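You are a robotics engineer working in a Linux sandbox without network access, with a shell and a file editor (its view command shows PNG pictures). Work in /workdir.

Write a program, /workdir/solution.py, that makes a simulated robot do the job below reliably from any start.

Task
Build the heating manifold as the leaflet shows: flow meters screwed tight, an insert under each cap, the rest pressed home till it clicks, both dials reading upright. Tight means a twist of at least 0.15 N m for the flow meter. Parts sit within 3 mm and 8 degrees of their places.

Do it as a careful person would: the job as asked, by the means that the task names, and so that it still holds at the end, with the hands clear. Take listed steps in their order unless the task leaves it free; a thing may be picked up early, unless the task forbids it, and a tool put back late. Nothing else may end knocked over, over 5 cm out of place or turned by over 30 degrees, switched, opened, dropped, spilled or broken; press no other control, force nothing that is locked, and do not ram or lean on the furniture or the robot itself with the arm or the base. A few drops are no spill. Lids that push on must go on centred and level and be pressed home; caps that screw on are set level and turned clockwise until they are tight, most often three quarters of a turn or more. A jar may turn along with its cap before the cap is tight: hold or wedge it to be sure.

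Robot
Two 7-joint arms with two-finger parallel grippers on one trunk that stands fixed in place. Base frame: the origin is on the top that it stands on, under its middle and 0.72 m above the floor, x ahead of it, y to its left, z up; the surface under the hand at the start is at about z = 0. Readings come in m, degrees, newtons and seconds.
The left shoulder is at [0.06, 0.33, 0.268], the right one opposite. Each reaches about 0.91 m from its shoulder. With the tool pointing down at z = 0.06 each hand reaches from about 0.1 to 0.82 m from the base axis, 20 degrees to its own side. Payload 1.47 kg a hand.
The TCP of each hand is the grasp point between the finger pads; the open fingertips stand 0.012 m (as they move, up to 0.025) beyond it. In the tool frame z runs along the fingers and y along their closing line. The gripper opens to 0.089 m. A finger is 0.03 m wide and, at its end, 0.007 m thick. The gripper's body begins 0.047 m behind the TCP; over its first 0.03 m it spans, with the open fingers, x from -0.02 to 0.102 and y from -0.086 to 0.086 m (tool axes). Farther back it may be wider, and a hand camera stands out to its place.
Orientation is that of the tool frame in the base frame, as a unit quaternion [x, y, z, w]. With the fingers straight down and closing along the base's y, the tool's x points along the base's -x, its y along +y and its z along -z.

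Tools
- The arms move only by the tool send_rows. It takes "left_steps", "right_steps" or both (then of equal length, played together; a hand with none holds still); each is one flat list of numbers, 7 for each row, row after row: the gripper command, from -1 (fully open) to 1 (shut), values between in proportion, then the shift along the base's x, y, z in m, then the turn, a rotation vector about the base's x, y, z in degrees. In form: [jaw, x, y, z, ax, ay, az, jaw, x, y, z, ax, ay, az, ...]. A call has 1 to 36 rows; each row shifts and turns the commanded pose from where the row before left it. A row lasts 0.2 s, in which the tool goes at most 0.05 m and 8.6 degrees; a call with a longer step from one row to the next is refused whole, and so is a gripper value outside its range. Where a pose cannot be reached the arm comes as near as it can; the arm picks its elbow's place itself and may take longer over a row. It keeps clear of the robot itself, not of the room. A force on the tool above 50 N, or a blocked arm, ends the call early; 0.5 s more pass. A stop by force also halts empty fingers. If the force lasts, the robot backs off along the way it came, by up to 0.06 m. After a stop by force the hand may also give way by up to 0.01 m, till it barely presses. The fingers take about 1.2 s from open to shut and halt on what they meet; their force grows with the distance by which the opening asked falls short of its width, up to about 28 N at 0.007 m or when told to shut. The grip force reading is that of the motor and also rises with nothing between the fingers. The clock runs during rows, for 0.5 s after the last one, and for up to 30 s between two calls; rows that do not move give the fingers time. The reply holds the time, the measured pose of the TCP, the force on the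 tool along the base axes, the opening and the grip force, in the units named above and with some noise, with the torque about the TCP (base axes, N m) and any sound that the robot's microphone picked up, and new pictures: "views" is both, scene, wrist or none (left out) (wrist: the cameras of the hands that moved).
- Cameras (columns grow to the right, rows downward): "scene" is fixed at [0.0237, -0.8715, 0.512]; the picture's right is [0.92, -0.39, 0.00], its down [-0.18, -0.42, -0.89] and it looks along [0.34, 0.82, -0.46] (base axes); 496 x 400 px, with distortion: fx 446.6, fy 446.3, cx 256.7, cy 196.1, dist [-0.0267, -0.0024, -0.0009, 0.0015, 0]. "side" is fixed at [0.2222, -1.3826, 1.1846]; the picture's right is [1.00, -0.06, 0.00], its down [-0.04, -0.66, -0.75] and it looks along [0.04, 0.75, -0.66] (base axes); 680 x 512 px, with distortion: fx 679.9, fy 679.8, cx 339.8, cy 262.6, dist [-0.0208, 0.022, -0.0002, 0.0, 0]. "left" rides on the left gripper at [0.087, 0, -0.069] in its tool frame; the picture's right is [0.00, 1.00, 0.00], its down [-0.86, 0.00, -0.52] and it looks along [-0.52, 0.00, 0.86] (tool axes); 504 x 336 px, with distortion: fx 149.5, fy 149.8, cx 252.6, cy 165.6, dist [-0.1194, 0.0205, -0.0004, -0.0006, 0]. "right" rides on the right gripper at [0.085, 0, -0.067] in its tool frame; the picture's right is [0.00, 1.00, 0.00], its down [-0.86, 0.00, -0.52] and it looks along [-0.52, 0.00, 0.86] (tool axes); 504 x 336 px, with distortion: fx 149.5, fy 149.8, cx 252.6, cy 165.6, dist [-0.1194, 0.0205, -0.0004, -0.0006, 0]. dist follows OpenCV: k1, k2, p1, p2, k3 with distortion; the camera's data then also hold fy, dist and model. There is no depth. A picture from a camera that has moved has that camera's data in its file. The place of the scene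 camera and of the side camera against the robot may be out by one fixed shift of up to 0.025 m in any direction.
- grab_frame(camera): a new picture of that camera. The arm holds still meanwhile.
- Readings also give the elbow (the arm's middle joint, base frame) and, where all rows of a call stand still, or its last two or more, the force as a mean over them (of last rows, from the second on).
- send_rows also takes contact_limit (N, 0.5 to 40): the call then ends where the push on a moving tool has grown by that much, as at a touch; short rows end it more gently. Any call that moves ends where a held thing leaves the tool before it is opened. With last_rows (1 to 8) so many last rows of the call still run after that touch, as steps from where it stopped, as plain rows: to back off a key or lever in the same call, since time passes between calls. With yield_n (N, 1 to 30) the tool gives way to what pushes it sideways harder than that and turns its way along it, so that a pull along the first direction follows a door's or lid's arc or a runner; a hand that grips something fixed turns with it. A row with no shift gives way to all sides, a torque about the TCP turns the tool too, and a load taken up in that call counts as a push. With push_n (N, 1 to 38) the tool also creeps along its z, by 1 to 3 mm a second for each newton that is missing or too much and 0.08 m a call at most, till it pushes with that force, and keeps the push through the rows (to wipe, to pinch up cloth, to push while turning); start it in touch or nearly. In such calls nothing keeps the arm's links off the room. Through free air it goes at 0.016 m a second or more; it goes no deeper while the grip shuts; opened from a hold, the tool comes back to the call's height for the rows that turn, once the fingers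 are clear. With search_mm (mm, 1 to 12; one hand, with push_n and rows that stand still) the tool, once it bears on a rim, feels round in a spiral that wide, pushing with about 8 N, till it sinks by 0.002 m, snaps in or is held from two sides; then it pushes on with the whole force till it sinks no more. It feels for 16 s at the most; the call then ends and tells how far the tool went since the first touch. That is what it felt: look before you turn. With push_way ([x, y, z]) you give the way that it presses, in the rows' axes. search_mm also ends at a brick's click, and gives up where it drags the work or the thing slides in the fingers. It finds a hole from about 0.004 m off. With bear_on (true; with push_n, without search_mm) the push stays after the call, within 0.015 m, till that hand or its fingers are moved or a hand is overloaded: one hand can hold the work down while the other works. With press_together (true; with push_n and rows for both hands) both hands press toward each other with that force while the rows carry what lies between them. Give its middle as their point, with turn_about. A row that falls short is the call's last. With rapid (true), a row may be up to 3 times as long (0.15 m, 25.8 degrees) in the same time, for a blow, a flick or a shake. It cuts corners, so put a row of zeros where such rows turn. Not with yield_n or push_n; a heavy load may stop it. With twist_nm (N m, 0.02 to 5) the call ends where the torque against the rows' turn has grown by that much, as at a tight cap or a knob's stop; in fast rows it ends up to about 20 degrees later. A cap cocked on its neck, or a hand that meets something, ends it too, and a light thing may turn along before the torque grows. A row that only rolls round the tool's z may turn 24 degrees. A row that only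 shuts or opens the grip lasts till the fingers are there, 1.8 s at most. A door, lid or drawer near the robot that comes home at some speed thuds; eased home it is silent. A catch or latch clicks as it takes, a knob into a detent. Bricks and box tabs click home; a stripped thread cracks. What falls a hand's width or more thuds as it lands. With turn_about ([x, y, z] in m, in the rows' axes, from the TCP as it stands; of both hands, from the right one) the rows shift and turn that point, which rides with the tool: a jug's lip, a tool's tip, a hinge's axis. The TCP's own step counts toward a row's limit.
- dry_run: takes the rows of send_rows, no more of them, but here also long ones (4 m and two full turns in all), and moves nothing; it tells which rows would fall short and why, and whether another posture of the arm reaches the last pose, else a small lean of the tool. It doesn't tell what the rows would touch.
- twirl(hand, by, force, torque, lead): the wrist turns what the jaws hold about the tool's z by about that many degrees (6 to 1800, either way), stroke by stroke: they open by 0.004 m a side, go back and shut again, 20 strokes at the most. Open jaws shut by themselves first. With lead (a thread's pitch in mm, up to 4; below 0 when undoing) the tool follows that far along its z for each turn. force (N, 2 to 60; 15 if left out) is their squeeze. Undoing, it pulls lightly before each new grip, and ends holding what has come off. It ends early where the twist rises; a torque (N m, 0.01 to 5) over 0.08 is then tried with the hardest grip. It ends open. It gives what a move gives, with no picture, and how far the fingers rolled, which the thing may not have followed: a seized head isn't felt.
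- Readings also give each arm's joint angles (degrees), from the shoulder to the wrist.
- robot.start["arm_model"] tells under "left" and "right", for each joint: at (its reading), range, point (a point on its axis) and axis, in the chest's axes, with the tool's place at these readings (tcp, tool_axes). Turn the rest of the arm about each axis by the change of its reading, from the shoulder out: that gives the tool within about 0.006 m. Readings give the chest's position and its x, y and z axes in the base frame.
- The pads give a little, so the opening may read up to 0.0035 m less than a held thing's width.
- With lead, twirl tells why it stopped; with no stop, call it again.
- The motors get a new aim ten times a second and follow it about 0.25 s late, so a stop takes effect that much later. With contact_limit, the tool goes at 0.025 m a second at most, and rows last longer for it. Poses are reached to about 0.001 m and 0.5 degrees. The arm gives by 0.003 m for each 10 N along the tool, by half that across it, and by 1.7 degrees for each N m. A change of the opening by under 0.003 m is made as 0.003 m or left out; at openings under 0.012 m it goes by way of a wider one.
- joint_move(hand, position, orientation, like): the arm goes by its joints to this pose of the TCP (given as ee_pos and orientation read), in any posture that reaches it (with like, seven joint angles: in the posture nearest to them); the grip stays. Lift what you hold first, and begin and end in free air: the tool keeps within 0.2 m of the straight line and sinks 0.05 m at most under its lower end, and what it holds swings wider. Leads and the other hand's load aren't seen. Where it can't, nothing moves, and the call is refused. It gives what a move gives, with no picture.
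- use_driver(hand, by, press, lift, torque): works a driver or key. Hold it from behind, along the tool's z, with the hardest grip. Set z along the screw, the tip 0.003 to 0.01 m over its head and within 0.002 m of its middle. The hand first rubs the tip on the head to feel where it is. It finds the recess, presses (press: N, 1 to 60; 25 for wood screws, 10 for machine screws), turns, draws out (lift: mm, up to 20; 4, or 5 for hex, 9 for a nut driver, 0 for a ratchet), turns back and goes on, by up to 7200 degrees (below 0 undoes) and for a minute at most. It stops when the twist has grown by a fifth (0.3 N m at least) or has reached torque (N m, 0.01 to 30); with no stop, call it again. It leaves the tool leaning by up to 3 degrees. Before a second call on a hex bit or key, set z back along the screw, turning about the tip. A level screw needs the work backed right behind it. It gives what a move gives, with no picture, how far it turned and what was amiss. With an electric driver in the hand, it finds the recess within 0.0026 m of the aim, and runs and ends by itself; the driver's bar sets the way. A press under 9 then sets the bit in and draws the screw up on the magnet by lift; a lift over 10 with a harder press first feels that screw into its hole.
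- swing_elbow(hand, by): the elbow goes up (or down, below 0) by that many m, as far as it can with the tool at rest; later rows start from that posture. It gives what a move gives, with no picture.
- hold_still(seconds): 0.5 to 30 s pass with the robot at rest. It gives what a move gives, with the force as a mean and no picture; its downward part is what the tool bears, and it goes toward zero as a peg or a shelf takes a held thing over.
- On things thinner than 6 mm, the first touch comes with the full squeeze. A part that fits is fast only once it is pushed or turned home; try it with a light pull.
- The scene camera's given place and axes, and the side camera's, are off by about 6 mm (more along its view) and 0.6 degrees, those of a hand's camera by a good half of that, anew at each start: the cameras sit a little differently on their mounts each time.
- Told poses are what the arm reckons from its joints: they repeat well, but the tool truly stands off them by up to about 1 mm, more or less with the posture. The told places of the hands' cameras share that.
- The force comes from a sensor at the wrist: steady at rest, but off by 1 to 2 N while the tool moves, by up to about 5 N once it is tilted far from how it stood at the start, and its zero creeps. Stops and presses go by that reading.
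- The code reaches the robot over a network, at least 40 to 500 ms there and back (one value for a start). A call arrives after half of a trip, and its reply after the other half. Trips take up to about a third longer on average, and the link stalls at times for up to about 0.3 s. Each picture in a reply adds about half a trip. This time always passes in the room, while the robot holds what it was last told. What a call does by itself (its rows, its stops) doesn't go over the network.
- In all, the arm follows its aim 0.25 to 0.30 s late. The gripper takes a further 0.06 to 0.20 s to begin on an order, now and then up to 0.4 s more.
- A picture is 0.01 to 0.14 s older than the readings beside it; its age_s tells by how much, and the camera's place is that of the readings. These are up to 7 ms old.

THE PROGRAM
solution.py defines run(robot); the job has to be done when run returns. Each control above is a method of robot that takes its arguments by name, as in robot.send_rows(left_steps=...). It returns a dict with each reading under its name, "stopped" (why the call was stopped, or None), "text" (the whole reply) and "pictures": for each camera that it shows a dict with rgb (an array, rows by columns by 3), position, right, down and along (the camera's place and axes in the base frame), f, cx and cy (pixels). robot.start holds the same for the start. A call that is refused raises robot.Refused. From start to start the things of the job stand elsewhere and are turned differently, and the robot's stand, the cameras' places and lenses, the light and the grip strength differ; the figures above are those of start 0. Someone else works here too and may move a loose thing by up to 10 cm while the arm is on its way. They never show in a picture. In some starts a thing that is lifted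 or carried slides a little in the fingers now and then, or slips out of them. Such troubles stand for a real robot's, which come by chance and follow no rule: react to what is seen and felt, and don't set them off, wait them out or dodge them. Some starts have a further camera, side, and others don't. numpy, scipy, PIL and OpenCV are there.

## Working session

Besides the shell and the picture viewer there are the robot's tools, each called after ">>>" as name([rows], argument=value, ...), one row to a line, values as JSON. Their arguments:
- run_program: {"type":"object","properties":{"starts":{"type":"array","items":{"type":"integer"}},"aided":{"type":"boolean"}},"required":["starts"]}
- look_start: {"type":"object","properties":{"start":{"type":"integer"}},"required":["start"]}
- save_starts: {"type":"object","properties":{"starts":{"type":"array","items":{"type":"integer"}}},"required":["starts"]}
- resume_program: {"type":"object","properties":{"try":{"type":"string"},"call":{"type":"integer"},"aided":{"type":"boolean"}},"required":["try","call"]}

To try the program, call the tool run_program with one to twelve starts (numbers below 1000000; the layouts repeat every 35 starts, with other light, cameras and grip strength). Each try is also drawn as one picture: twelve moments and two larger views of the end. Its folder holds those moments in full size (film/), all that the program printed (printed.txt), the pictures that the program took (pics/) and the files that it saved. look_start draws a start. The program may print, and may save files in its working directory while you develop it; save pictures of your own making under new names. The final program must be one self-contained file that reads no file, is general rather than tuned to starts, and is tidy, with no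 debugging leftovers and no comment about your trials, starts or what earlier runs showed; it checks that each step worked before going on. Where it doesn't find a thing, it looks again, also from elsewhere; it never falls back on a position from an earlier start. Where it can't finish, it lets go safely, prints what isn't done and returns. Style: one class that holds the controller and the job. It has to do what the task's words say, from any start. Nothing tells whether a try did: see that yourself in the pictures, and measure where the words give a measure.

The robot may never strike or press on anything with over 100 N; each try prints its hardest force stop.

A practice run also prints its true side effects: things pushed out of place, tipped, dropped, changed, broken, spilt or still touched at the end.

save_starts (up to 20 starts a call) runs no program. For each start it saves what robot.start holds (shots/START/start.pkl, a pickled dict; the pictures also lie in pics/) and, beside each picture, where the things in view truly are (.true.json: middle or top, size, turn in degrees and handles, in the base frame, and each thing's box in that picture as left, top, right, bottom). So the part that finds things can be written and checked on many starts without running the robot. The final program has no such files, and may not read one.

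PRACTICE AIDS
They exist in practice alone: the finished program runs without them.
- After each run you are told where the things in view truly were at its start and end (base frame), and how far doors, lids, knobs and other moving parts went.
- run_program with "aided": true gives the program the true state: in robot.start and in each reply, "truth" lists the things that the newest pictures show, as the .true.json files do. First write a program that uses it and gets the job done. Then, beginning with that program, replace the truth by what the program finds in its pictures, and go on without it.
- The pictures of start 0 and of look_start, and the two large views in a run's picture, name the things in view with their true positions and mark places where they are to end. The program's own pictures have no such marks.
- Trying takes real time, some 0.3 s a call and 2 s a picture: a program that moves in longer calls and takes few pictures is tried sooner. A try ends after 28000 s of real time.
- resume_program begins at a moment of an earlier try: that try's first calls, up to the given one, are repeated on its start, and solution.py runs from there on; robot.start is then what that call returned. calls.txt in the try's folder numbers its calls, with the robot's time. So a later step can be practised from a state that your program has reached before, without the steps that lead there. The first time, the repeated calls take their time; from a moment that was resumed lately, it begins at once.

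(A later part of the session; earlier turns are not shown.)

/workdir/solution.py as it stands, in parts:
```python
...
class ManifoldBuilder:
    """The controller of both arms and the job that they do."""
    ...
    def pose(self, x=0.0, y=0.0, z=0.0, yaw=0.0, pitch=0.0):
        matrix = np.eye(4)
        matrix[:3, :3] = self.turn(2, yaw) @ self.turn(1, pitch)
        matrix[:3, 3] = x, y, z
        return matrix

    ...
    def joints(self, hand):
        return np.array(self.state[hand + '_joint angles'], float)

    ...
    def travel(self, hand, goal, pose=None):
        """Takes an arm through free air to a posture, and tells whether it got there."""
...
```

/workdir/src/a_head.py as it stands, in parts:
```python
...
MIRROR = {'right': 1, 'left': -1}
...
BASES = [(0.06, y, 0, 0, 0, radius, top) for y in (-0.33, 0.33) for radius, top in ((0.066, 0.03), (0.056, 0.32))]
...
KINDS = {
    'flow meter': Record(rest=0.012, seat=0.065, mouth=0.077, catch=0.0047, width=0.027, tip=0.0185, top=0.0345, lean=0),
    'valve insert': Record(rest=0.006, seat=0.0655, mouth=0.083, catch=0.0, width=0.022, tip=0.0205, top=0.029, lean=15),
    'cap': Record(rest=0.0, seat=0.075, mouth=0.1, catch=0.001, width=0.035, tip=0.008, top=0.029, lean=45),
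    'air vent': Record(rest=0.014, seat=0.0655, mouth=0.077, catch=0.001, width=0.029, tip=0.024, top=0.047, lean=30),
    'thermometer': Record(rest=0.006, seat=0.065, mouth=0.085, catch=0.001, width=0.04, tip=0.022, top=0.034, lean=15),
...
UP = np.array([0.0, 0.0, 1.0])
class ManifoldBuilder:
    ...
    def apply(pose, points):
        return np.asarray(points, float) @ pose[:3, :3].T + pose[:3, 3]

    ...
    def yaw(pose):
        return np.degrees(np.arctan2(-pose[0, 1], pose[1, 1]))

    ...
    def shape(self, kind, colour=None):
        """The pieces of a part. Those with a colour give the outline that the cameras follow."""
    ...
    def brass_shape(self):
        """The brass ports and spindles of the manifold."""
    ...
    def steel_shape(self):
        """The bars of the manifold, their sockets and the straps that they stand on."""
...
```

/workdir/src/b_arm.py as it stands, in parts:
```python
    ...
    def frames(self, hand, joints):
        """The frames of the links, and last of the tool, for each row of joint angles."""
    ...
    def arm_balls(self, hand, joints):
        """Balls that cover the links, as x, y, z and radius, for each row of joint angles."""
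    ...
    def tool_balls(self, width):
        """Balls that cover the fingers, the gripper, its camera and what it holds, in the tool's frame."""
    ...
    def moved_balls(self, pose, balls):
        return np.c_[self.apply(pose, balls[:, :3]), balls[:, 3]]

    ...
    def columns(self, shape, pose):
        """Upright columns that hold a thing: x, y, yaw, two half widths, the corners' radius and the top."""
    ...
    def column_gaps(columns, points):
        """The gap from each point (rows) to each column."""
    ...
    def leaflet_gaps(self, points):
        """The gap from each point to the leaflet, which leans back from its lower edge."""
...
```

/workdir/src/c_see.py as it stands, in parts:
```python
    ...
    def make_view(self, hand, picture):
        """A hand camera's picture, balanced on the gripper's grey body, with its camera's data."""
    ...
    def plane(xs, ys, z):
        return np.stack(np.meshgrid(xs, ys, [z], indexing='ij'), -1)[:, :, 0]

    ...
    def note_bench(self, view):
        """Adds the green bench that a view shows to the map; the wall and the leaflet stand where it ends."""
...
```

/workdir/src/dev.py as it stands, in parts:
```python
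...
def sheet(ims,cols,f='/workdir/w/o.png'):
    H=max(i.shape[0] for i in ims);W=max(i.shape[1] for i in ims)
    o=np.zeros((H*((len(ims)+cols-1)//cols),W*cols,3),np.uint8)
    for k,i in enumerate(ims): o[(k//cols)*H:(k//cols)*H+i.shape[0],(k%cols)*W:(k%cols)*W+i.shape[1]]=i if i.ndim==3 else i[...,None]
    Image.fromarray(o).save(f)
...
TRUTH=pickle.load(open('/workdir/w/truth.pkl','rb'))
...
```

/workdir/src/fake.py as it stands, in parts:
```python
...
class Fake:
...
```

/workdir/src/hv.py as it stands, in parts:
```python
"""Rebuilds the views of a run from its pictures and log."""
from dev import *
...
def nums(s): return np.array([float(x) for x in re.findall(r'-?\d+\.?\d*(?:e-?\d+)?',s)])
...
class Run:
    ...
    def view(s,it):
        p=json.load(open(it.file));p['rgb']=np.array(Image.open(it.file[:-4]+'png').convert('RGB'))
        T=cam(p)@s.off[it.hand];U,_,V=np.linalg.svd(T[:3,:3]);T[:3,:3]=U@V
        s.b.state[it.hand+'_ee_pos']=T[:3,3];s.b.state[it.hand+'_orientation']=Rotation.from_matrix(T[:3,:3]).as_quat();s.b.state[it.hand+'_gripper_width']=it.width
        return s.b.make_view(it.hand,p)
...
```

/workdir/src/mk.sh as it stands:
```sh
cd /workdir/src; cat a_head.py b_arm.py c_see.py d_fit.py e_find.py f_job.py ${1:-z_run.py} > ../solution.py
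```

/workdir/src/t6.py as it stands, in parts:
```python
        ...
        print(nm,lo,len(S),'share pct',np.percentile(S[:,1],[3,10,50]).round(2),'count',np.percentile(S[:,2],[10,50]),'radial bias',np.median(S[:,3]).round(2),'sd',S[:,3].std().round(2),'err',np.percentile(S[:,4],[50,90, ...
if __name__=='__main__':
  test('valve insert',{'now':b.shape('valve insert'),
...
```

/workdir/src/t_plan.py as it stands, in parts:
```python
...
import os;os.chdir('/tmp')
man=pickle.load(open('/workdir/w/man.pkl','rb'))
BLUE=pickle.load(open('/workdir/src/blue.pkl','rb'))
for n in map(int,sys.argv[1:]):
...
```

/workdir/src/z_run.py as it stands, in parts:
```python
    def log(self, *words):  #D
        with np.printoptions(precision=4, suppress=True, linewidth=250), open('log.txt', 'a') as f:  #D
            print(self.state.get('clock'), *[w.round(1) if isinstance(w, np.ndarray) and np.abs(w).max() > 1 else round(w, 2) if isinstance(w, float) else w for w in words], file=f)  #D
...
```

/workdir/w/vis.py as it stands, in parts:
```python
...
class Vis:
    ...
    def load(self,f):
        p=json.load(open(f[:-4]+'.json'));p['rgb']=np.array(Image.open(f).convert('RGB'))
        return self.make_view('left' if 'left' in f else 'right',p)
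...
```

```bash
cd /workdir/runs; grep -n -B6 -A4 "above 50\|force on the tool\|force stop" 014_start27/log.txt | cut -c1-260 | head -40; cat 014_start27/printed.txt | head; grep -h "'stopped'" 014_start*/log.txt | sed -E "s/.*'stopped': '([^']{0,50}).*/\1/" | sed -E 's/[0-9.]+/N/g' | sort | uniq -c | sort -rn | head -20
```

```text
87-170.2     joint_move l [ 0.3875 -0.0183  0.1407] [ 45   8   2 123   0  50 -58] 2.0 F [0.1, -0.8, -0.7] w 0.0269 {'head pan, tilt': [-4.3, 65.2]}
88-170.2 view left
89-170.2 hold [ 1.5 -9.5] 1.0 22
90-170.2 truth held flow meter err [-0.4  1.1 10.3] yaw -149.7 -149.0 tilt 0
91-172.7     send_rows l [ 0.3875 -0.0202  0.1349] [ 45   8   2 123   0  49 -58]  F [-0.1, -0.7, -0.6] w 0.0269 {'head pan, tilt': [-4.3, 65.2]}
92-173.6     send_rows l [ 0.3861 -0.019   0.1344] [ 45   8   2 124  -1  48 -58]  F [-0.1, -0.8, -0.6] w 0.0269 {'head pan, tilt': [-4.3, 65.2]}
93:175.8     send_rows l [ 0.3877 -0.0193  0.1229] [ 45  10   2 124   0  47 -58]  F [0.2, -1.1, 0.1] w 0.0269 {'stopped': "the force on the tool changed by as much as was asked; the commanded pose now lies on the row's line, as far along as the tool got", 'hea
94-177.1     send_rows10 l [ 0.3878 -0.0194  0.1229] [ 45  10   2 124   0  47 -58]  F [-4.6, 4.1, 12.0] w 0.0269 {'head pan, tilt': [-4.3, 65.2]}
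95-177.1 pressed [ 0.6 -0.3  5. ] False
96-178.6     send_rows l [ 0.3877 -0.0192  0.1228] [ 44  10   2 124   0  47 -58]  F [-0.2, -0.4, -0.1] w 0.0357 {'head pan, tilt': [-4.3, 65.2]}
97-179.7     send_rows l [ 0.3877 -0.0188  0.1082] [ 44  11   2 125   0  44 -58]  F [0.2, -0.6, 0.0] w 0.0357 {'head pan, tilt': [-4.3, 65.2]}
--
120-286.0     joint_move l [0.3871 0.0374 0.1409] [ 36   1   6 132  -1  47  -2] 6.0 F [-0.1, -0.5, -0.9] w 0.0262 {'head pan, tilt': [-4.3, 65.2]}
121-286.0 view left
122-286.0 hold [ 0.1 -1.4] 0.94 17
123-286.0 truth held flow meter err [-0.5  0.4  2.1] yaw -149.9 -147.0 tilt 0
124-288.6     send_rows l [0.3873 0.0353 0.1273] [ 36   3   6 132  -1  46  -2]  F [0.0, -0.6, -0.5] w 0.0262 {'head pan, tilt': [-4.3, 65.2]}
125-289.4     send_rows l [0.3863 0.035  0.1269] [ 36   2   6 132  -1  46  -2]  F [0.1, -0.7, -0.6] w 0.0262 {'head pan, tilt': [-4.3, 65.2]}
126:291.7     send_rows l [0.3871 0.0359 0.1156] [ 36   4   6 133  -1  43  -2]  F [-0.4, -3.4, 0.5] w 0.0262 {'stopped': "the force on the tool changed by as much as was asked; the commanded pose now lies on the row's line, as far along as the tool got", 'head
127-293.0     send_rows10 l [0.3871 0.0359 0.1156] [ 36   4   6 133  -1  43  -2]  F [-4.8, 0.5, 11.0] w 0.0262 {'head pan, tilt': [-4.3, 65.2]}
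128-293.0 pressed [ 0.1 -0.3  5.4] False
129-294.7     send_rows l [0.3871 0.0359 0.1155] [ 36   4   6 133  -1  43  -2]  F [-0.3, -0.5, -0.1] w 0.0357 {'head pan, tilt': [-4.3, 65.2]}
130-295.6     send_rows l [0.3878 0.0376 0.1082] [ 36   4   6 133  -1  42  -3]  F [-0.2, -0.4, 0.1] w 0.0357 {'head pan, tilt': [-4.3, 65.2]}
--
153-397.6     joint_move l [0.4078 0.2633 0.1898] [  9 -20   1 143   0  56  70] 1.0 F [-0.4, -0.1, -1.4] w 0.0262 {'head pan, tilt': [-4.3, 65.2]}
154-399.0     joint_move l [0.3876 0.0912 0.1411] [ 35  -5   1 138   0  47  81] 1.0 F [-0.3, -0.4, -0.7] w 0.0262 {'head pan, tilt': [-4.3, 65.2]}
155-399.0 view left
156-399.0 hold [0.0046 0.0822] 0.65 17
157-399.0 truth held flow meter err [0.5 1.1 0.3] yaw -104.6 -103.0 tilt 0
158-400.9     send_rows l [0.3872 0.0918 0.1256] [ 35  -4   1 139   0  44  82]  F [0.4, -0.6, -0.5] w 0.0262 {'head pan, tilt': [-4.3, 65.2]}
159:403.2     send_rows l [0.3882 0.0914 0.1135] [ 35  -2   1 140   0  41  81]  F [2.6, -0.7, -0.6] w 0.0262 {'stopped': "the force on the tool changed by as much as was asked; the commanded pose now lies on the row's line, as far along as the tool got", 'head
160-404.5     send_rows10 l [0.3882 0.0914 0.1135] [ 35  -2   1 140   0  42  80]  F [-2.1, 2.8, 10.6] w 0.0262 {'head pan, tilt': [-4.3, 65.2]}
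161-404.5 pressed [ 0.9 -0.   4.7] False
162-406.2     send_rows l [0.3882 0.0914 0.1134] [ 35  -2   1 140   0  42  80]  F [-0.2, -0.2, -0.3] w 0.0357 {'head pan, tilt': [-4.3, 65.2]}
163-407.1     send_rows l [0.3866 0.0908 0.1085] [ 35  -1   2 140   0  42  81]  F [-0.2, -0.7, 0.2] w 0.0357 {'head pan, tilt': [-4.3, 65.2]}
--
215-540.4     joint_move l [ 0.258  -0.0177  0.1492] [ 58  -7   3 138   0  49 -29] 3.0 F [-0.1, -0.4, -1.0] w 0.0217 {'head pan, tilt': [-4.3, 65.2]}
216-540.4 view left
217-540.4 hold [0.1 1.2] 0.44 32
218-540.4 truth held valve insert err [0.3 1.7 2.1] yaw -150.1 -148.0 tilt 1
    102 it sank and bears again, or is held from two sides
     47 the twist at the wrist rose to the torque asked fo
      4 N     send_rows r [N N N] [ N  N   N N  N  N N]  F [N, N, N] w N {'stopped': "the force on the tool changed by as much as was asked; the commanded pose now lies on the row's line, as far along as the tool got"}
      3 N     send_rows r [N N N] [ N  N   N N  N  N N]  F [-N, N, N] w N {'stopped': "the force on the tool changed by as much as was asked; the commanded pose now lies on the row's line, as far along as the tool got"}
      2 the force on the tool passed its limit at N N (th
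      2 N     send_rows l [N N N] [ N -N  -N N   N  N -N]  F [-N, N, -N] w N {'stopped': "the force on the tool changed by as much as was asked; the commanded pose now lies on the row's line, as far along as the tool got"}
      2 N     send_rows l [N N N] [ N -N   N N  -N  N  -N]  F [N, -N, N] w N {'stopped': "the force on the tool changed by as much as was asked; the commanded pose now lies on the row's line, as far along as the tool got"}
      2 N     send_rows l [N N N] [ N -N   N N   N  N -N]  F [N, N, N] w N {'stopped': "the force on the tool changed by as much as was asked; the commanded pose now lies on the row's line, as far along as the tool got"}
      2 N     send_rows l [N N N] [ N -N   N N   N  N -N]  F [N, -N, N] w N {'stopped': "the force on the tool changed by as much as was asked; the commanded pose now lies on the row's line, as far along as the tool got"}
      2 N     send_rows l [N N N] [ N -N   N N   N  N -N]  F [-N, -N, N] w N {'stopped': "the force on the tool changed by as much as was asked; the commanded pose now lies on the row's line, as far along as the tool got"}
      2 N     send_rows l [N N N] [ N -N   N N   N  N  N]  F [-N, N, -N] w N {'stopped': "the force on the tool changed by as much as was asked; the commanded pose now lies on the row's line, as far along as the tool got"}
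      2 N     send_rows l [N N N] [ N -N   N N   N  N  -N]  F [N, -N, N] w N {'stopped': "the force on the tool changed by as much as was asked; the commanded pose now lies on the row's line, as far along as the tool got"}
      2 N     send_rows l [N N N] [ N  -N   N N  -N  N  -N]  F [N, N, N] w N {'stopped': "the force on the tool changed by as much as was asked; the commanded pose now lies on the row's line, as far along as the tool got"}
      2 N     send_rows l [N N N] [ N  -N   N N  -N  N  -N]  F [-N, -N, N] w N {'stopped': "the force on the tool changed by as much as was asked; the commanded pose now lies on the row's line, as far along as the tool got"}
      2 N     send_rows l [N N N] [  N  -N    N  N   -N   N -N]  F [-N, -N, N] w N {'stopped': "the force on the tool changed by as much as was asked; the commanded pose now lies on the row's line, as far along as the tool got"}
      2 N     send_rows l [N N N] [  N  -N    N  N    N   N -N]  F [-N, N, N] w N {'stopped': "the force on the tool changed by as much as was asked; the commanded pose now lies on the row's line, as far along as the tool got"}
      2 N     send_rows l [ N -N  N] [ N  N   N N  -N  N -N]  F [-N, N, N] w N {'stopped': "the force on the tool changed by as much as was asked; the commanded pose now lies on the row's line, as far along as the tool got"}
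      2 N     send_rows l [ N -N  N] [ N   N   N N   N  N   N]  F [-N, N, N] w N {'stopped': "the force on the tool changed by as much as was asked; the commanded pose now lies on the row's line, as far along as the tool got"}
      1 N     send_rows r [N N N] [ N  N  -N N   N  N -N]  F [N, -N, -N] w N {'stopped': "the force on the tool changed by as much as was asked; the commanded pose now lies on the row's line, as far along as the tool got"}
      1 N     send_rows r [N N N] [ N  N   N N  N  N N]  F [N, N, -N] w N {'stopped': "the force on the tool changed by as much as was asked; the commanded pose now lies on the row's line, as far along as the tool got", 'head pan, tilt': [-N, N]}
```

```bash
cd /workdir/runs; for s in 15 27; do grep -B7 -A2 "passed its limit" 014_start$s/log.txt | sed -E "s/'head pan, tilt': \[[^]]*\]//; s/the force on the tool changed by as much.*got/touch/" | cut -c1-220; echo; done; sed -n '/^7[0-9][0-9]/p' 014_start22/log.txt | head -24 | sed -E "s/'head pan, tilt': \[[^]]*\]//; s/the force on the tool changed by as much.*got/touch/" | cut -c1-150
```

```text
1035.0 truth held red handle err [-131.    -0.2   31.1] yaw -89.8 -90.0 tilt 0
1037.4     send_rows l [0.2588 0.5132 0.1177] [ -40  -31   -3  165   -1   46 -132]  F [-0.3, -0.3, -0.7] w 0.0159 
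1038.5     send_rows l [0.2578 0.5139 0.1189] [ -41  -32   -2  165   -2   46 -131]  F [-0.2, 0.0, -0.7] w 0.0159 
1040.8     send_rows l [0.2578 0.5144 0.1111] [ -41  -30   -2  166   -2   44 -131]  F [-0.2, 0.8, -0.4] w 0.0159 {'stopped': "touch"}
1044.9     send_rows10s l [0.2574 0.5155 0.1028] [ -40  -28   -3  166   -2   42 -132]  F [-0.3, -0.5, 0.7] w 0.0159 {'stopped': 'it sank and bears again, or is held from two sides', ' since the first touch': [-0.0006, 0.
1046.4     send_rows16 l [0.2577 0.5158 0.1025] [ -40  -28   -4  166   -2   42 -132]  F [-7.1, -6.7, 18.0] w 0.0159 
1048.0     send_rows24 l [0.2578 0.5159 0.1024] [ -40  -28   -4  166   -2   42 -132]  F [-9.5, -9.2, 25.5] w 0.0159 
1049.6     send_rows34 l [0.2577 0.5162 0.0997] [ -40  -28   -4  166   -2   42 -132]  F [-0.4, -0.3, 0.4] w 0.0159 {'stopped': 'the force on the tool passed its limit at 50 N (the readings are from after the stop)', 'hea
1049.6 pressed [-0.1  2.6 -2.5] True
1050.9     send_rows l [0.2577 0.5162 0.0996] [ -40  -28   -4  166   -2   42 -132]  F [0.0, -0.3, -0.3] w 0.0257 {'stops so far': '1, the hardest at 50 N'}

888.4 truth held red handle err [-130.3    0.3   30.8] yaw -89.9 -90.0 tilt 0
890.9     send_rows r [0.2563 0.2106 0.1197] [ 69  19   0 116  10  31 151]  F [0.3, 0.4, 0.2] w 0.0161 {}
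891.8     send_rows r [0.2573 0.2095 0.1172] [ 69  19   0 116  11  31 150]  F [0.3, 0.2, 0.2] w 0.0161 {}
893.6     send_rows r [0.2574 0.2095 0.1115] [ 69  20   0 116  11  30 150]  F [0.5, 0.0, -0.1] w 0.0161 {'stopped': "touch", }
896.8     send_rows10s r [0.2575 0.208  0.1038] [ 68  20   1 118  12  28 148]  F [0.1, -0.2, 2.1] w 0.0161 {'stopped': 'it sank and bears again, or is held from two sides', ' since the first touch': [0.0001, -0.0018, -0.
898.1     send_rows16 r [0.2577 0.2085 0.1031] [ 68  20   1 118  12  28 148]  F [-3.0, -7.7, 15.5] w 0.0161 {}
899.4     send_rows24 r [0.2578 0.2085 0.1029] [ 68  20   1 118  13  27 148]  F [-5.0, -13.6, 23.9] w 0.0161 {}
900.8     send_rows34 r [0.2575 0.2087 0.1005] [ 68  20   1 119  14  26 147]  F [0.6, 0.9, 0.3] w 0.0161 {'stopped': 'the force on the tool passed its limit at 50 N (the readings are from after the stop)', , 'heard': 'sn
900.8 pressed [ 0.5 -1.1 -2. ] True
902.1     send_rows r [0.2576 0.2088 0.1003] [ 68  20   1 118  13  26 148]  F [0.4, 0.2, 0.0] w 0.0255 {, 'stops so far': '1, the hardest at 50 N'}

700.9     send_rows l [ 0.2585 -0.0685  0.1624] [ 65   0  -2 128   0  52 124]  F [-0.6, -0.4, -0.2] w 0.0469 
703.0     joint_move l [ 0.2071 -0.3416  0.0871] [ 77  54   1  59  -1  67 123] 1.0 F [-0.5, -0.3, 0.1] w 0.0469 
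703.0 view left
703.0 marks -138.0 1.12 0.85
703.0 truth hover blue valve cap err [0.5 1.6 0. ] yaw -90.0 -60.0 tilt 0
706.8     send_rows l [ 0.2089 -0.3401  0.0337] [ 77  57   1  63  -1  60 123]  F [-0.5, -0.3, -0.1] w 0.0469 
707.6     send_rows l [ 0.2068 -0.3405  0.0326] [ 77  57   1  63  -1  60 123]  F [-0.6, -0.5, 0.1] w 0.0469 
707.6 view left
707.6 low [ 0.0713  0.2006 -0.    ] 0.82 56 -0.0
707.6 truth low blue valve cap err [0.7 1.6 0. ] yaw -90.0 -60.0 tilt 0
709.1     send_rows l [ 0.2067 -0.3406  0.0327] [ 77  57   1  63  -1  60 123]  F [-0.8, -0.3, 0.3] w 0.0343 
710.7     send_rows l [ 0.2067 -0.3401  0.0752] [ 77  54   1  62  -1  65 123]  F [-0.6, -0.6, -0.2] w 0.0343 
710.7 place cap [ 0.259  -0.0147  0.075 ] 3 [ 60.2  -7.8  -0.  139.1   0.2  48.4 120. ]
712.8     joint_move l [ 0.2467 -0.1535  0.2715] [ 70   8  -1 100   0  72 121] 2.0 F [-0.6, -0.8, -0.1] w 0.0343 
714.4     joint_move l [ 0.2592 -0.0146  0.1526] [ 64  -8  -4 139  -1  48 120] 4.0 F [-0.9, -0.1, -0.1] w 0.0343 
714.4 view left
714.4 hold [-0.5804 -0.5447] 0.74 31
714.4 truth held blue valve cap err [ 1.7  0.9 -0.1] yaw -75.0 -45.0 tilt 0
715.9     send_rows l [ 0.2573 -0.0158  0.138 ] [ 64  -6  -4 140  -1  46 121]  F [-0.7, -0.7, 0.1] w 0.0343 
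716.7     send_rows l [ 0.2585 -0.0154  0.1382] [ 64  -6  -4 140  -1  46 120]  F [-0.9, -0.2, -0.3] w 0.0343 
720.1     send_rows l [ 0.2592 -0.0153  0.1147] [ 64  -4  -4 141  -1  42 121]  F [-1.5, -0.5, -0.1] w 0.0343 {'stopped': "touch"}
722.9     send_rows10s l [ 0.2582 -0.0142  0.1076] [ 64  -3  -3 142  -1  40 120]  F [-0.4, -0.4, 0.1] w 0.0343 {'stopped': 'it sank and bears again, o
722.9 pressed [-0.3  1.1 -0.6] True
723.9     send_rows l [ 0.2581 -0.0141  0.1074] [ 64  -3  -3 142  -1  40 120]  F [-0.9, -0.3, -0.4] w 0.0444 
```

```bash
cd /workdir/runs; tail -n 22 014_start13/calls.txt | cut -c1-170; grep -c -i refus 014_start*/calls.txt; tail -n 8 014_start22/calls.txt | cut -c1-170; cat 014_start22/printed.txt | tail -5
```

```text
83 384.9 s twirl
84 386.2 s send_rows
85 386.2 s grab_frame
86 387.6 s send_rows
87 390.2 s joint_move
88 392.8 s joint_move
89 393.9 s joint_move
90 394.0 s grab_frame
91 398.0 s send_rows
92 398.0 s grab_frame
93 399.3 s send_rows
94 401.0 s send_rows
95 402.4 s joint_move
96 403.7 s joint_move
97 405.3 s joint_move
98 407.1 s joint_move
99 409.0 s joint_move
100 410.9 s joint_move
101 413.6 s joint_move
102 416.7 s joint_move
103 419.4 s joint_move
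104 421.5 s joint_move
014_start10/calls.txt:0
014_start13/calls.txt:0
014_start14/calls.txt:0
014_start15/calls.txt:0
014_start22/calls.txt:0
014_start25/calls.txt:0
014_start27/calls.txt:0
014_start28/calls.txt:0
014_start3/calls.txt:0
014_start32/calls.txt:0
014_start7/calls.txt:0
014_start8/calls.txt:0
246 732.5 s joint_move
247 733.5 s joint_move
248 734.3 s joint_move
249 735.2 s joint_move
250 736.0 s joint_move
251 740.6 s joint_move
252 741.6 s joint_move
253 742.8 s joint_move
    self.take_over(hand)
    ~~~~~~~~~~~~~~^^^^^^
  File "solution.py", line 459, in take_over
    raise RuntimeError(f'the {other} arm found no way to its parking place')
RuntimeError: the left arm found no way to its parking place
```

```bash
cd /workdir/src; cat > z_test.py <<'EOF'

def run(robot):
    b=ManifoldBuilder(robot)
    b.manifold=b.pose(0.3232,0.3075);b.active='left';b.left_edge=0.75
    goal=np.array([-10.3,-19,0,151.9,0.3,47,-55.5])
    real=robot.joint_move
    orig=b.call
    def call(control,**a):
        try:
            r=orig(control,**a);print('ok',np.round(a['like']),b.joints('left').round());return r
        except robot.Refused as e:
            print('REFUSED',np.round(a['like']),str(e)[:300]);raise
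    b.call=call
    for i in range(3): print(b.travel('left',goal))
EOF
sh mk.sh z_test.py; tail -n 30 ../solution.py | head -12; grep -n "def log\|def debug" ../solution.py
```

```text
                self.held = None
        return False

    def run(self):
        self.survey()
        for job in self.jobs:
            if job is self.jobs[0] or job is self.jobs[12]:
                self.make_room()
            self.log('JOB', job.kind, job.colour)  #D
            job.done = self.carry_out(job)
            if not job.done:
                print('Not done:', job.kind, job.colour)
```

```bash
cd /workdir/src; grep '#D$' z_run.py > y_log.py; printf '\n\ndef run(robot):\n    ManifoldBuilder(robot).run()\n' > z_run.py; echo 'cd /workdir/src; cat a_head.py b_arm.py c_see.py d_fit.py e_find.py f_job.py y_log.py ${1:-z_run.py} > ../solution.py' > mk.sh; sh mk.sh z_test.py; python3 -c "import ast;ast.parse(open('/workdir/solution.py').read())"
```

```text
(no output)
```

>>> resume_program(try="014_start13", call=94)

```text
start 13: the program ran to its end; ended at 407 s after 16 calls; force stops 0; side effects: manifold meter is still touched; picture: runs/015_start13/film.png
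truly, at the start (base frame, m): valve insert middle [0.19, 0.669, 0.024], turned -124.0 degrees; valve insert middle [0.16, 0.624, 0.024], turned -124.0 degrees; valve insert middle [0.129, 0.578, 0.024], turned -124.0 degrees; valve insert middle [0.098, 0.532, 0.024], turned -124.0 degrees; flow meter middle [0.24, 0.636, 0.044], turned -124.0 degrees; blue valve cap middle [0.168, 0.135, 0.015], turned -94.0 degrees; flow meter middle [0.209, 0.59, 0.044], turned -124.0 degrees; blue valve cap middle [0.305, 0.148, 0.015], turned -89.0 degrees; flow meter middle [0.179, 0.545, 0.044], turned -124.0 degrees; blue valve cap middle [0.384, -0.023, 0.015], turned -89.0 degrees; flow meter middle [0.148, 0.499, 0.044], turned -124.0 degrees; blue valve cap middle [0.176, 0.069, 0.015], turned -53.0 degrees; air vent middle [0.297, -0.052, 0.043], turned -74.0 degrees; red thermometer middle [0.237, -0.069, 0.023], turned -74.0 degrees; red handle middle [0.366, 0.093, 0.01], turned -105.0 degrees; air vent middle [0.317, -0.121, 0.043], turned -74.0 degrees
truly, at the end (base frame, m): valve insert middle [0.19, 0.67, 0.024], turned -124.0 degrees; valve insert middle [0.16, 0.624, 0.024], turned -124.0 degrees; valve insert middle [0.13, 0.579, 0.024], turned -124.0 degrees; valve insert middle [0.099, 0.533, 0.024], turned -124.0 degrees; flow meter middle [0.388, 0.225, 0.097], turned 163.0 degrees; blue valve cap middle [0.168, 0.135, 0.015], turned -94.0 degrees; flow meter middle [0.388, 0.28, 0.097], turned 170.0 degrees; blue valve cap middle [0.305, 0.148, 0.015], turned -89.0 degrees; flow meter middle [0.388, 0.335, 0.097], turned 179.0 degrees; blue valve cap middle [0.384, -0.023, 0.015], turned -89.0 degrees; flow meter middle [0.36, 0.595, 0.372],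 turned -70.0 degrees; blue valve cap middle [0.176, 0.069, 0.015], turned -53.0 degrees; air vent middle [0.297, -0.052, 0.043], turned -74.0 degrees; red thermometer middle [0.237, -0.069, 0.023], turned -74.0 degrees; red handle middle [0.366, 0.093, 0.01], turned -105.0 degrees; air vent middle [0.317, -0.121, 0.043], turned -74.0 degrees
REFUSED [ -5. -35. -26. 153.  78.  18. -50.] it found no way there; nothing moved
ok [  1. -33. -51. 155. 155. -30. -44.] [  2. -35. -52. 155. 153. -30. -41.]
REFUSED [ -4. -42. -26. 153.  76.  23. -48.] it found no way there; nothing moved
ok [  2. -47. -52. 155. 153. -18. -41.] [  2. -47. -51. 155. 152. -19. -41.]
REFUSED [-10. -19.   0. 152.   0.  47. -56.] it found no way there; nothing moved
REFUSED [ -4. -48. -26. 153.  76.  29. -48.] it found no way there; nothing moved
False
REFUSED [-10. -19.   0. 152.   0.  47. -56.] it found no way there; nothing moved
REFUSED [ -4. -48. -26. 153.  76.  29. -48.] it found no way there; nothing moved
ok [  2. -59. -51. 155. 152.  -7. -41.] [  2. -59. -50. 155. 151.  -7. -39.]
REFUSED [-10. -19.   0. 152.   0.  47. -56.] it found no way there; nothing moved
REFUSED [ -4. -54. -25. 154.  76.  35. -47.] it found no way there; nothing moved
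False
REFUSED [-10. -19.   0. 152.   0.  47. -56.] it found no way there; nothing moved
REFUSED [ -4. -54. -25. 154.  76.  35. -47.] it found no way there; nothing moved
ok [  2. -71. -50. 155. 151.   5. -39.] [  0. -71. -48. 156. 147.   5. -32.]
REFUSED [-10. -19.   0. 152.   0.  47. -56.] it found no way there; nothing moved
REFUSED [ -5. -60. -24. 154.  73.  41. -44.] it found no way there; nothing moved
False
```

```bash
cd /workdir/src; sh mk.sh; cat > t_self.py <<'EOF'
from hv import *
b=ManifoldBuilder(Fake(0))
def info(hand,a,c,w=0.03):
    path=np.linspace(a,c,30);P=b.frames(hand,path)[-1];arm=b.arm_balls(hand,path);tool=b.tool_balls(w)
    g=np.array([b.moved_balls(p,tool) for p in P])
    d=np.linalg.norm(g[:,:,None,:3]-arm[:,None,:,:3],axis=3)-g[:,:,None,3]-arm[:,None,:,3]
    base=b.column_gaps(np.array(BASES),g[...,:3].reshape(-1,3)).min(1).reshape(30,-1)-g[...,3]
    wb=b.column_gaps(np.array(BASES),arm[:,12:,:3].reshape(-1,3)).min(1).reshape(30,-1)-arm[:,12:,3]
    pts=P[:,:3,3];u=(pts[-1]-pts[0]);t=np.clip((pts-pts[0])@u/(u@u+1e-9),0,1)
    return np.r_[[d[:,:,4*i:4*i+4].min() for i in range(4)],base.min(),wb.min(),np.linalg.norm(pts-pts[0]-t[:,None]*u,axis=1).max(),min(pts[0,2],pts[-1,2])-pts[:,2].min()]*1000
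np.set_printoptions(precision=0)
print('refused')
for a,c in [([1,-21,-51,155,155,-42,-44],[-5,-35,-26,153,78,18,-50]),([2,-35,-52,155,153,-30,-41],[-4,-42,-26,153,76,23,-48]),([2,-47,-51,155,152,-19,-41],[-10,-19,0,152,0,47,-56]),([2,-47,-51,155,152,-19,-41],[-4,-48,-26,153,76,29,-48]),([0,-71,-48,156,147,5,-32],[-5,-60,-24,154,73,41,-44])]:
    print(info('left',np.array(a,float),np.array(c,float)))
R=[]
for f in glob.glob('/workdir/runs/01[34]_*/log.txt'):
    last={}
    for l in open(f):
        t=l.split()
        if len(t)>3 and t[2] in('l','r') and ' w ' in l:
            q=nums(re.findall(r'\[[^\]]*\]',l)[1]);h={'l':'left','r':'right'}[t[2]]
            if t[1]=='joint_move' and h in last: R.append((info(h,last[h],q),h,last[h],q))
            last[h]=q
A=np.array([r[0] for r in R]);print(len(A));print(np.percentile(A,[0,1,5,50,95,99,100],axis=0))
for r in R:
    if abs(r[2][4]-r[3][4])>60: print(*r)
EOF
python3 t_self.py | cut -c1-150 | head -60
```

```text
refused
[138. 186. 142.  46.  60.  85. 114.   1.]
[161. 213. 160.  46. 103.  80. 101.   0.]
[182. 236. 175.  46. 126.  80. 176.   0.]
[182. 236. 175.  46. 126.  80.  90.   0.]
[223. 278. 198.  46. 158.  86.  68.   0.]
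1173
[[ 62. 137.  79.  34.   6.  25.   0.   0.]
 [ 80. 170.  79.  36.  20.  45.   0.   0.]
 [111. 175.  82.  37.  63.  66.   1.   0.]
 [210. 287. 200.  46. 149. 134.  21.   0.]
 [397. 354. 207.  46. 287. 250. 138.   0.]
 [429. 365. 208.  46. 309. 352. 171.   0.]
 [472. 372. 209.  46. 348. 360. 179.   9.]]
[219. 313. 206.  46. 218. 119.  67.   0.] left [  6. -20.   9. 148.   4.  52.  24.] [ 12. -35. -22. 149.  81.  20.  33.]
[119. 193. 138.  46.  44. 113. 128.   0.] left [ 12. -35. -22. 149.  81.  20.  33.] [ 21. -19. -56. 149. 157. -44.  44.]
[250. 308. 204.  46. 202.  99.  74.   0.] left [ 20. -76. -59. 154. 141.  31.  72.] [  9. -61. -27. 153.  73.  58.  61.]
[215. 305. 204.  46. 197. 103.  39.   0.] left [  9. -61. -27. 153.  73.  58.  61.] [  8. -20.  -1. 152.   0.  48.  53.]
[224. 313. 206.  46. 215. 114.  65.   0.] left [ 15. -20.   1. 148.   1.  52. -57.] [ 14. -36. -25. 150.  78.  20. -59.]
[128. 155.  85.  34.  72. 114. 148.   9.] left [ 14. -36. -25. 150.  78.  20. -59.] [ 16. -37. -40. 140. 156. -72. -55.]
[168. 213. 157.  46. 107.  88. 177.   0.] left [ 24. -36. -58. 154. 150. -32. -54.] [-14. -52. -16. 152.  87.  68. -72.]
[204. 301. 197.  46. 199. 106.  34.   0.] left [-14. -52. -16. 152.  87.  68. -72.] [  7. -20.   0. 152.   0.  48. -83.]
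[240. 305. 205.  46. 202. 107.  68.   0.] left [ 30. -26. -30. 150. -16.  55. -35.] [ 12. -39. -38. 152.  70.  21. -39.]
[123. 162. 113.  46.  61.  91. 146.   5.] left [ 12. -39. -38. 152.  70.  21. -39.] [ -3. -33. -42. 150. 155. -58. -41.]
[307. 294. 156.  46. 253. 151. 108.   0.] left [-22. -78. -28. 146. 128.  34.  20.] [-14. -63. -15. 103.  66. 105.   9.]
[238. 175.  82.  37. 304. 285.  32.   0.] left [-14. -63. -15. 103.  66. 105.   9.] [ -1. -19.   0.  59.   0. 140.   0.]
[284. 329. 206.  46. 246. 119.  58.   0.] left [ 22.  -6.  15. 134.   2.  52.  47.] [ 16. -34.  -9. 149.  79.  18. -23.]
[ 72. 137. 107.  45.  16.  43. 157.   1.] left [ 16. -34.  -9. 149.  79.  18. -23.] [ 11. -41. -30. 158. 158. -61. -91.]
[256. 305. 202.  46. 209. 137. 179.   0.] left [ 14. -90. -19. 148. 144.  11. -61.] [ 28.  -9.   3. 143.   1.  47. -15.]
[248. 329. 206.  46. 256. 128.  63.   0.] left [ 16. -12.  14. 141.   4.  52.  39.] [ 16. -32. -17. 147.  79.  20.  45.]
[101. 185. 138.  46.  27.  93. 139.   0.] left [ 16. -32. -17. 147.  79.  20.  45.] [ 19. -22. -49. 153. 156. -44.  50.]
[258. 293. 198.  46. 190. 123.  66.   0.] left [ 18. -74. -41. 147. 158.   4.  55.] [ 20. -59. -20. 147.  79.  41.  17.]
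[246. 322. 208.  46. 235. 134.  58.   0.] left [ 20. -59. -20. 147.  79.  41.  17.] [ 24. -14.  -1. 147.   0.  47. -22.]
[192. 289. 197.  46. 187.  96.  81.   0.] left [ 42. -20.   2. 146.   0.  69.  -1.] [  6. -34.   1. 154.  80.  27. -23.]
[ 67. 162. 135.  46.  16.  46. 176.   1.] left [  6. -34.   1. 154.  80.  27. -23.] [-27. -19.  -3. 162. 160. -46. -46.]
[156. 267. 202.  46. 118.  44.  66.   0.] left [-26. -71.  -2. 164. 154.  10. -35.] [ -2. -70.  -1. 163.  85.  52. -78.]
[131. 269. 201.  46. 120.  54.  48.   0.] left [ -2. -70.  -1. 163.  85.  52. -78.] [  23.  -37.   -1.  162.   15.   62. -121.]
```

```bash
cd /workdir/src; cat > t_scene.py <<'EOF'
from hv import *
man=pickle.load(open('/workdir/w/man.pkl','rb'))
BLUE=pickle.load(open('/workdir/src/blue.pkl','rb'))
def scene(n,run=None):
    r=Fake(n);b=ManifoldBuilder(r);b.log=lambda *a:None;b.debug=lambda *a:None
    for h in MIRROR:b.note_bench(b.make_view(h,r.start['pictures'][h]))
    if run:
        R=Run(run);b.mount=R.b.mount
        for it in R.items[:12]: b.note_bench(R.view(it))
    yc=min((-.1925,-.0925,-.0425,.0075,.1075,.2075,.3075),key=lambda y:abs(y-man[n][1]));b.manifold=b.pose(0.3232,yc)
    def add(k,c,P): b.parts.append(Record(kind=k,colour=c,shape=b.shape(k,c),pose=P,fitted=False,failures=[]))
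    for t in TRUTH[n]:
        k=t['name'].replace('blue valve ','').replace('red ','');P=b.pose(*t['centre'][:2],KINDS[k].rest,t['yaw']+90)
        add(k,{'cap':'blue','valve insert':None,'air vent':None}.get(k,'red'),P)
        if k=='thermometer': add(k,'blue',P@b.pose(0,-0.072));c=b.apply(P,(0.031,-0.036,0));b.blocks.append((*c[:2],t['yaw']+90,0.055,0.06,0,0.024))
    add('handle','blue',b.pose(*BLUE[n][:2],0,BLUE[n][2]))
    c=np.mean([t['centre'][:2] for t in TRUTH[n] if t['name'] in('flow meter','valve insert')],0);b.blocks.append((*c,TRUTH[n][0]['yaw']+90,0.055,0.108,0,0.024))
    return r,b
def plan_view(b,centre,half=0.16,sc=1100):
    xs=np.arange(half,-half,-1/sc);P=b.plane(centre[0]+xs,centre[1]+xs,0).reshape(-1,3)
    im=np.full((len(P),3),(60,130,90),np.uint8)
    def paint(cols,c):
        if len(cols): im[b.column_gaps(np.array(cols),P).min(1)<0]=c
    im[b.leaflet_gaps(P+0.05*UP)<0]=(200,200,200);im[b.leaflet_gaps(P)<0]=(255,255,255)
    paint(b.blocks,(190,150,90));paint(b.columns(b.steel_shape(),b.manifold),(130,130,140));paint(b.columns(b.brass_shape(),b.manifold),(220,190,40));paint(BASES,(0,0,0))
    for p in b.parts: paint(b.columns(p.shape,p.pose),{'red':(230,30,30),'blue':(40,60,230),None:(240,220,140)}[p.colour])
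    return im.reshape(len(xs),len(xs),3).copy()
if __name__=='__main__':
    ims=[]
    for n in map(int,sys.argv[1:]):
        run=f'014_start{n}' if os.path.exists(f'/workdir/runs/014_start{n}') else None
        r,b=scene(n,run);h=[p for p in b.parts if p.kind=='handle' and p.colour=='red'][0]
        im=plan_view(b,h.pose[:2,3]);cv2.putText(im,f'{n}',(3,16),0,.6,(255,255,0),2);ims.append(im)
        print(n,h.pose[:2,3]-b.manifold[:2,3],b.leaflet[:2,3],b.yaw(b.leaflet))
    sheet(ims,3)
EOF
python3 t_scene.py 22 25 28 32 7 27
```

```text
22 [ 0.1128 -0.1765] [ 0.52 -0.09] -6.000000000000001
25 [ 0.1378 -0.1225] [0.505 0.245] -4.0
28 [ 0.1178 -0.1745] [0.53  0.105] -0.0
32 [ 0.0258 -0.1855] [0.51 0.16] -8.0
7 [ 0.0478 -0.1995] [ 0.485 -0.005] 4.0
27 [ 0.0208 -0.2455] [ 0.455 -1.   ] -0.0
```

View /workdir/w/o.png

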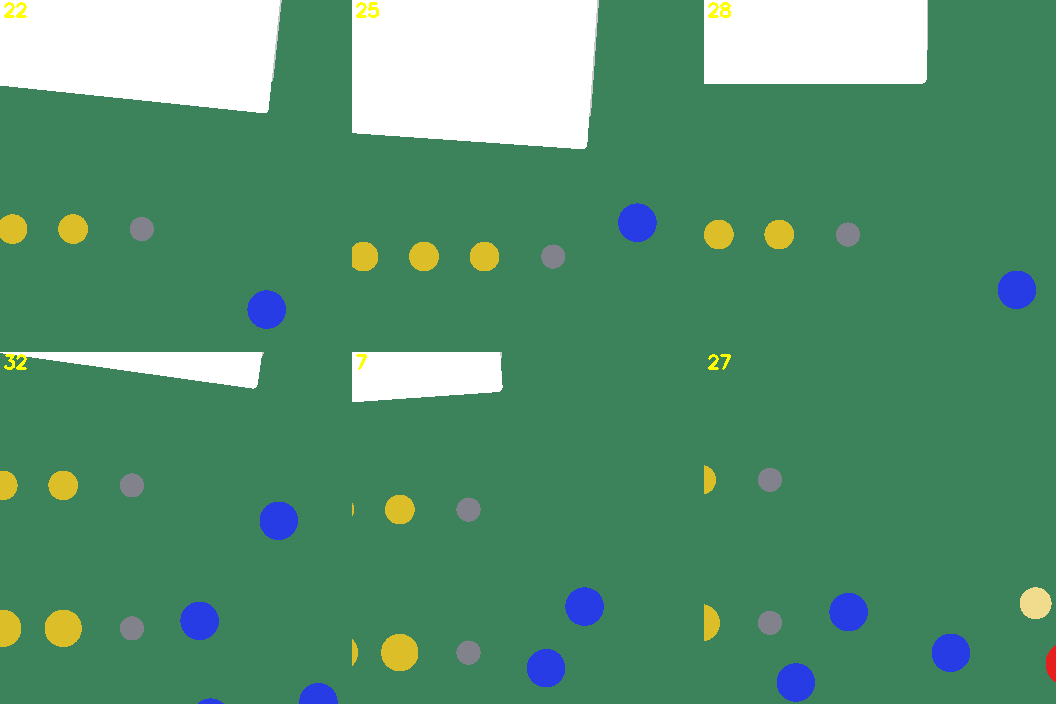

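```bash
cd /workdir/src; sed -i 's/.min(1)<0\]=c/.min(1)<1e-9]=c/; s/P+0.05\*UP)<0\]/P+0.05*UP)<1e-9]/' t_scene.py; python3 t_scene.py 22 25 28 32 7 27 >/dev/null
```

```text
(no output)
```

View /workdir/w/o.png

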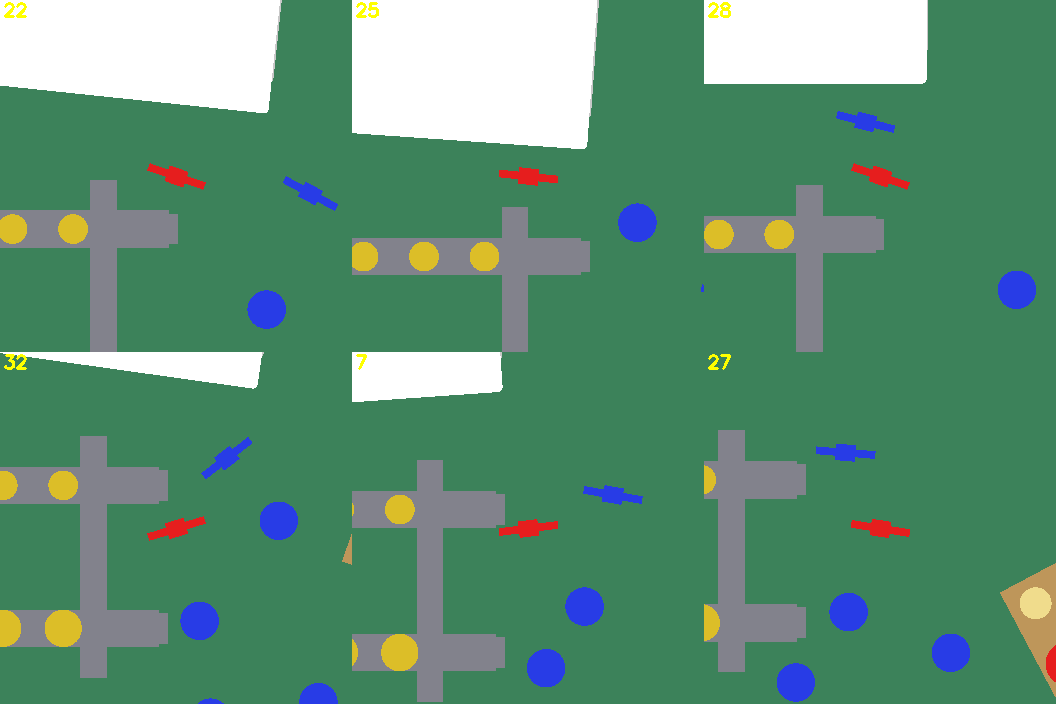

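```bash
cd /workdir/runs; cat > ../src/lg.sh <<'EOF'
#!/bin/sh
# lg.sh RUN PATTERN BEFORE AFTER : a short excerpt of a log
grep -m${5:-1} -B${3:-3} -A${4:-8} -E "$2" /workdir/runs/$1/log.txt | sed -E "s/'head pan, tilt': \[[^]]*\]//; s/the force on the tool changed by as much.*got/touch/; s/it sank and bears again, or is held from two sides/sank/; s/np.float64//g; s/array//g; s/ +/ /g" | cut -c1-${6:-170}
EOF
chmod +x ../src/lg.sh; ../src/lg.sh 014_start32 ASIDE 0 14; ../src/lg.sh 014_start7 "JOB handle red" 0 16
```

```text
39.8 ASIDE red 280.24
39.8 plan left handle [0.3485 0.021 0. ] (90, -15, -0.009) 278 [ 50.5 14.1 -0. 120.9 -6.6 58.9 -19.5]
48.6 send_rows l [0.3143 0.4484 0.1996] [-25 -38 0 154 0 63 -85] F [0.2, -0.2, 0.1] w 0.0227 
50.8 joint_move l [0.3647 0.2743 0.2513] [ 13 -27 0 137 -3 76 -52] 0.0 F [-0.2, 0.0, -0.2] w 0.0227 
53.7 joint_move l [0.3523 0.0086 0.0966] [ 49 14 2 121 -7 59 -19] 2.0 F [0.1, -0.1, -0.3] w 0.0227 
53.7 view left
53.7 truth hover red handle err [ 0.3 -0.6 0. ] yaw -73.2 -73.0 tilt 0
53.7 plan left handle [0.3493 0.0214 0. ] (-90, 30, 0) 311 [ 52.4 24.4 -0. 106.7 -9.2 77.4 163.5]
59.8 joint_move l [0.3521 0.0133 0.0972] [ 54 24 -2 106 -10 78 164] 2.0 F [-0.3, -0.1, -0.5] w 0.0227 
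59.8 view left
59.8 truth hover red handle err [-0.4 -0.8 0. ] yaw -73.7 -73.0 tilt 0
64.3 send_rows l [0.3512 0.0112 0.0601] [ 55 28 -2 108 -10 73 164] F [-2.1, -0.7, -0.6] w 0.0223 {'stopped': "touch"}
64.3 MISSED
67.0 send_rows l [0.3518 0.0112 0.0981] [ 55 24 -2 107 -10 77 164] F [-0.1, -0.2, -0.5] w 0.0227 
67.0 view left
933.0 JOB handle red
933.0 plan right handle [ 0.3705 -0.2411 0. ] (90, -15, -0.005) 134 [ 7.4 -14.6 0. 157.2 26.1 40.2 70.5]
935.1 send_rows r [0.2577 0.101 0.1665] [ 59 4 6 124 0 51 143] F [0.4, 0.5, 0.7] w 0.028 
937.8 joint_move r [ 0.3271 -0.087 0.2139] [ 34 -20 2 140 13 61 107] 1.0 F [0.4, 0.7, 0.7] w 0.028 
939.5 joint_move r [ 0.3696 -0.2417 0.1586] [ 5 -24 0 153 23 53 75] 1.0 F [0.3, 0.8, 0.9] w 0.028 
941.0 joint_move r [ 0.371 -0.2504 0.0963] [ 6 -15 1 157 24 40 72] 2.0 F [0.6, 0.8, 0.8] w 0.028 
941.0 view right
941.0 truth hover red handle err [ 0.6 -0.2 0. ] yaw -83.1 -83.0 tilt 0
945.5 send_rows r [ 0.3729 -0.252 0.0314] [ 9 -2 1 158 34 27 62] F [0.4, 0.7, 1.1] w 0.028 
945.5 view right
945.5 low [-0.3618 0.0762 0.0969] 0.97 60 6.83
945.5 truth low red handle err [0.4 0.1 0. ] yaw -83.2 -83.0 tilt 0
947.4 send_rows r [ 0.3729 -0.2521 0.0316] [ 9 -2 1 158 34 27 62] F [0.6, 0.8, 1.6] w 0.016 
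949.7 send_rows r [ 0.3734 -0.2521 0.1039] [ 6 -16 1 157 23 41 72] F [0.4, 0.7, 0.6] w 0.0164 
949.7 place handle [0.3879 0.1645 0.071 ] 17 [ 53.7 20.5 0. 110.6 14.2 37.9 133.5]
951.1 joint_move r [ 0.3721 -0.2482 0.166 ] [ 4 -24 1 152 20 54 76] 1.0 F [0.3, 0.7, 0.6] w 0.0164 
953.0 joint_move r [ 0.3884 -0.0825 0.2613] [ 27 -17 2 131 17 62 105] 2.0 F [0.4, 0.6, 0.7] w 0.0164 
```

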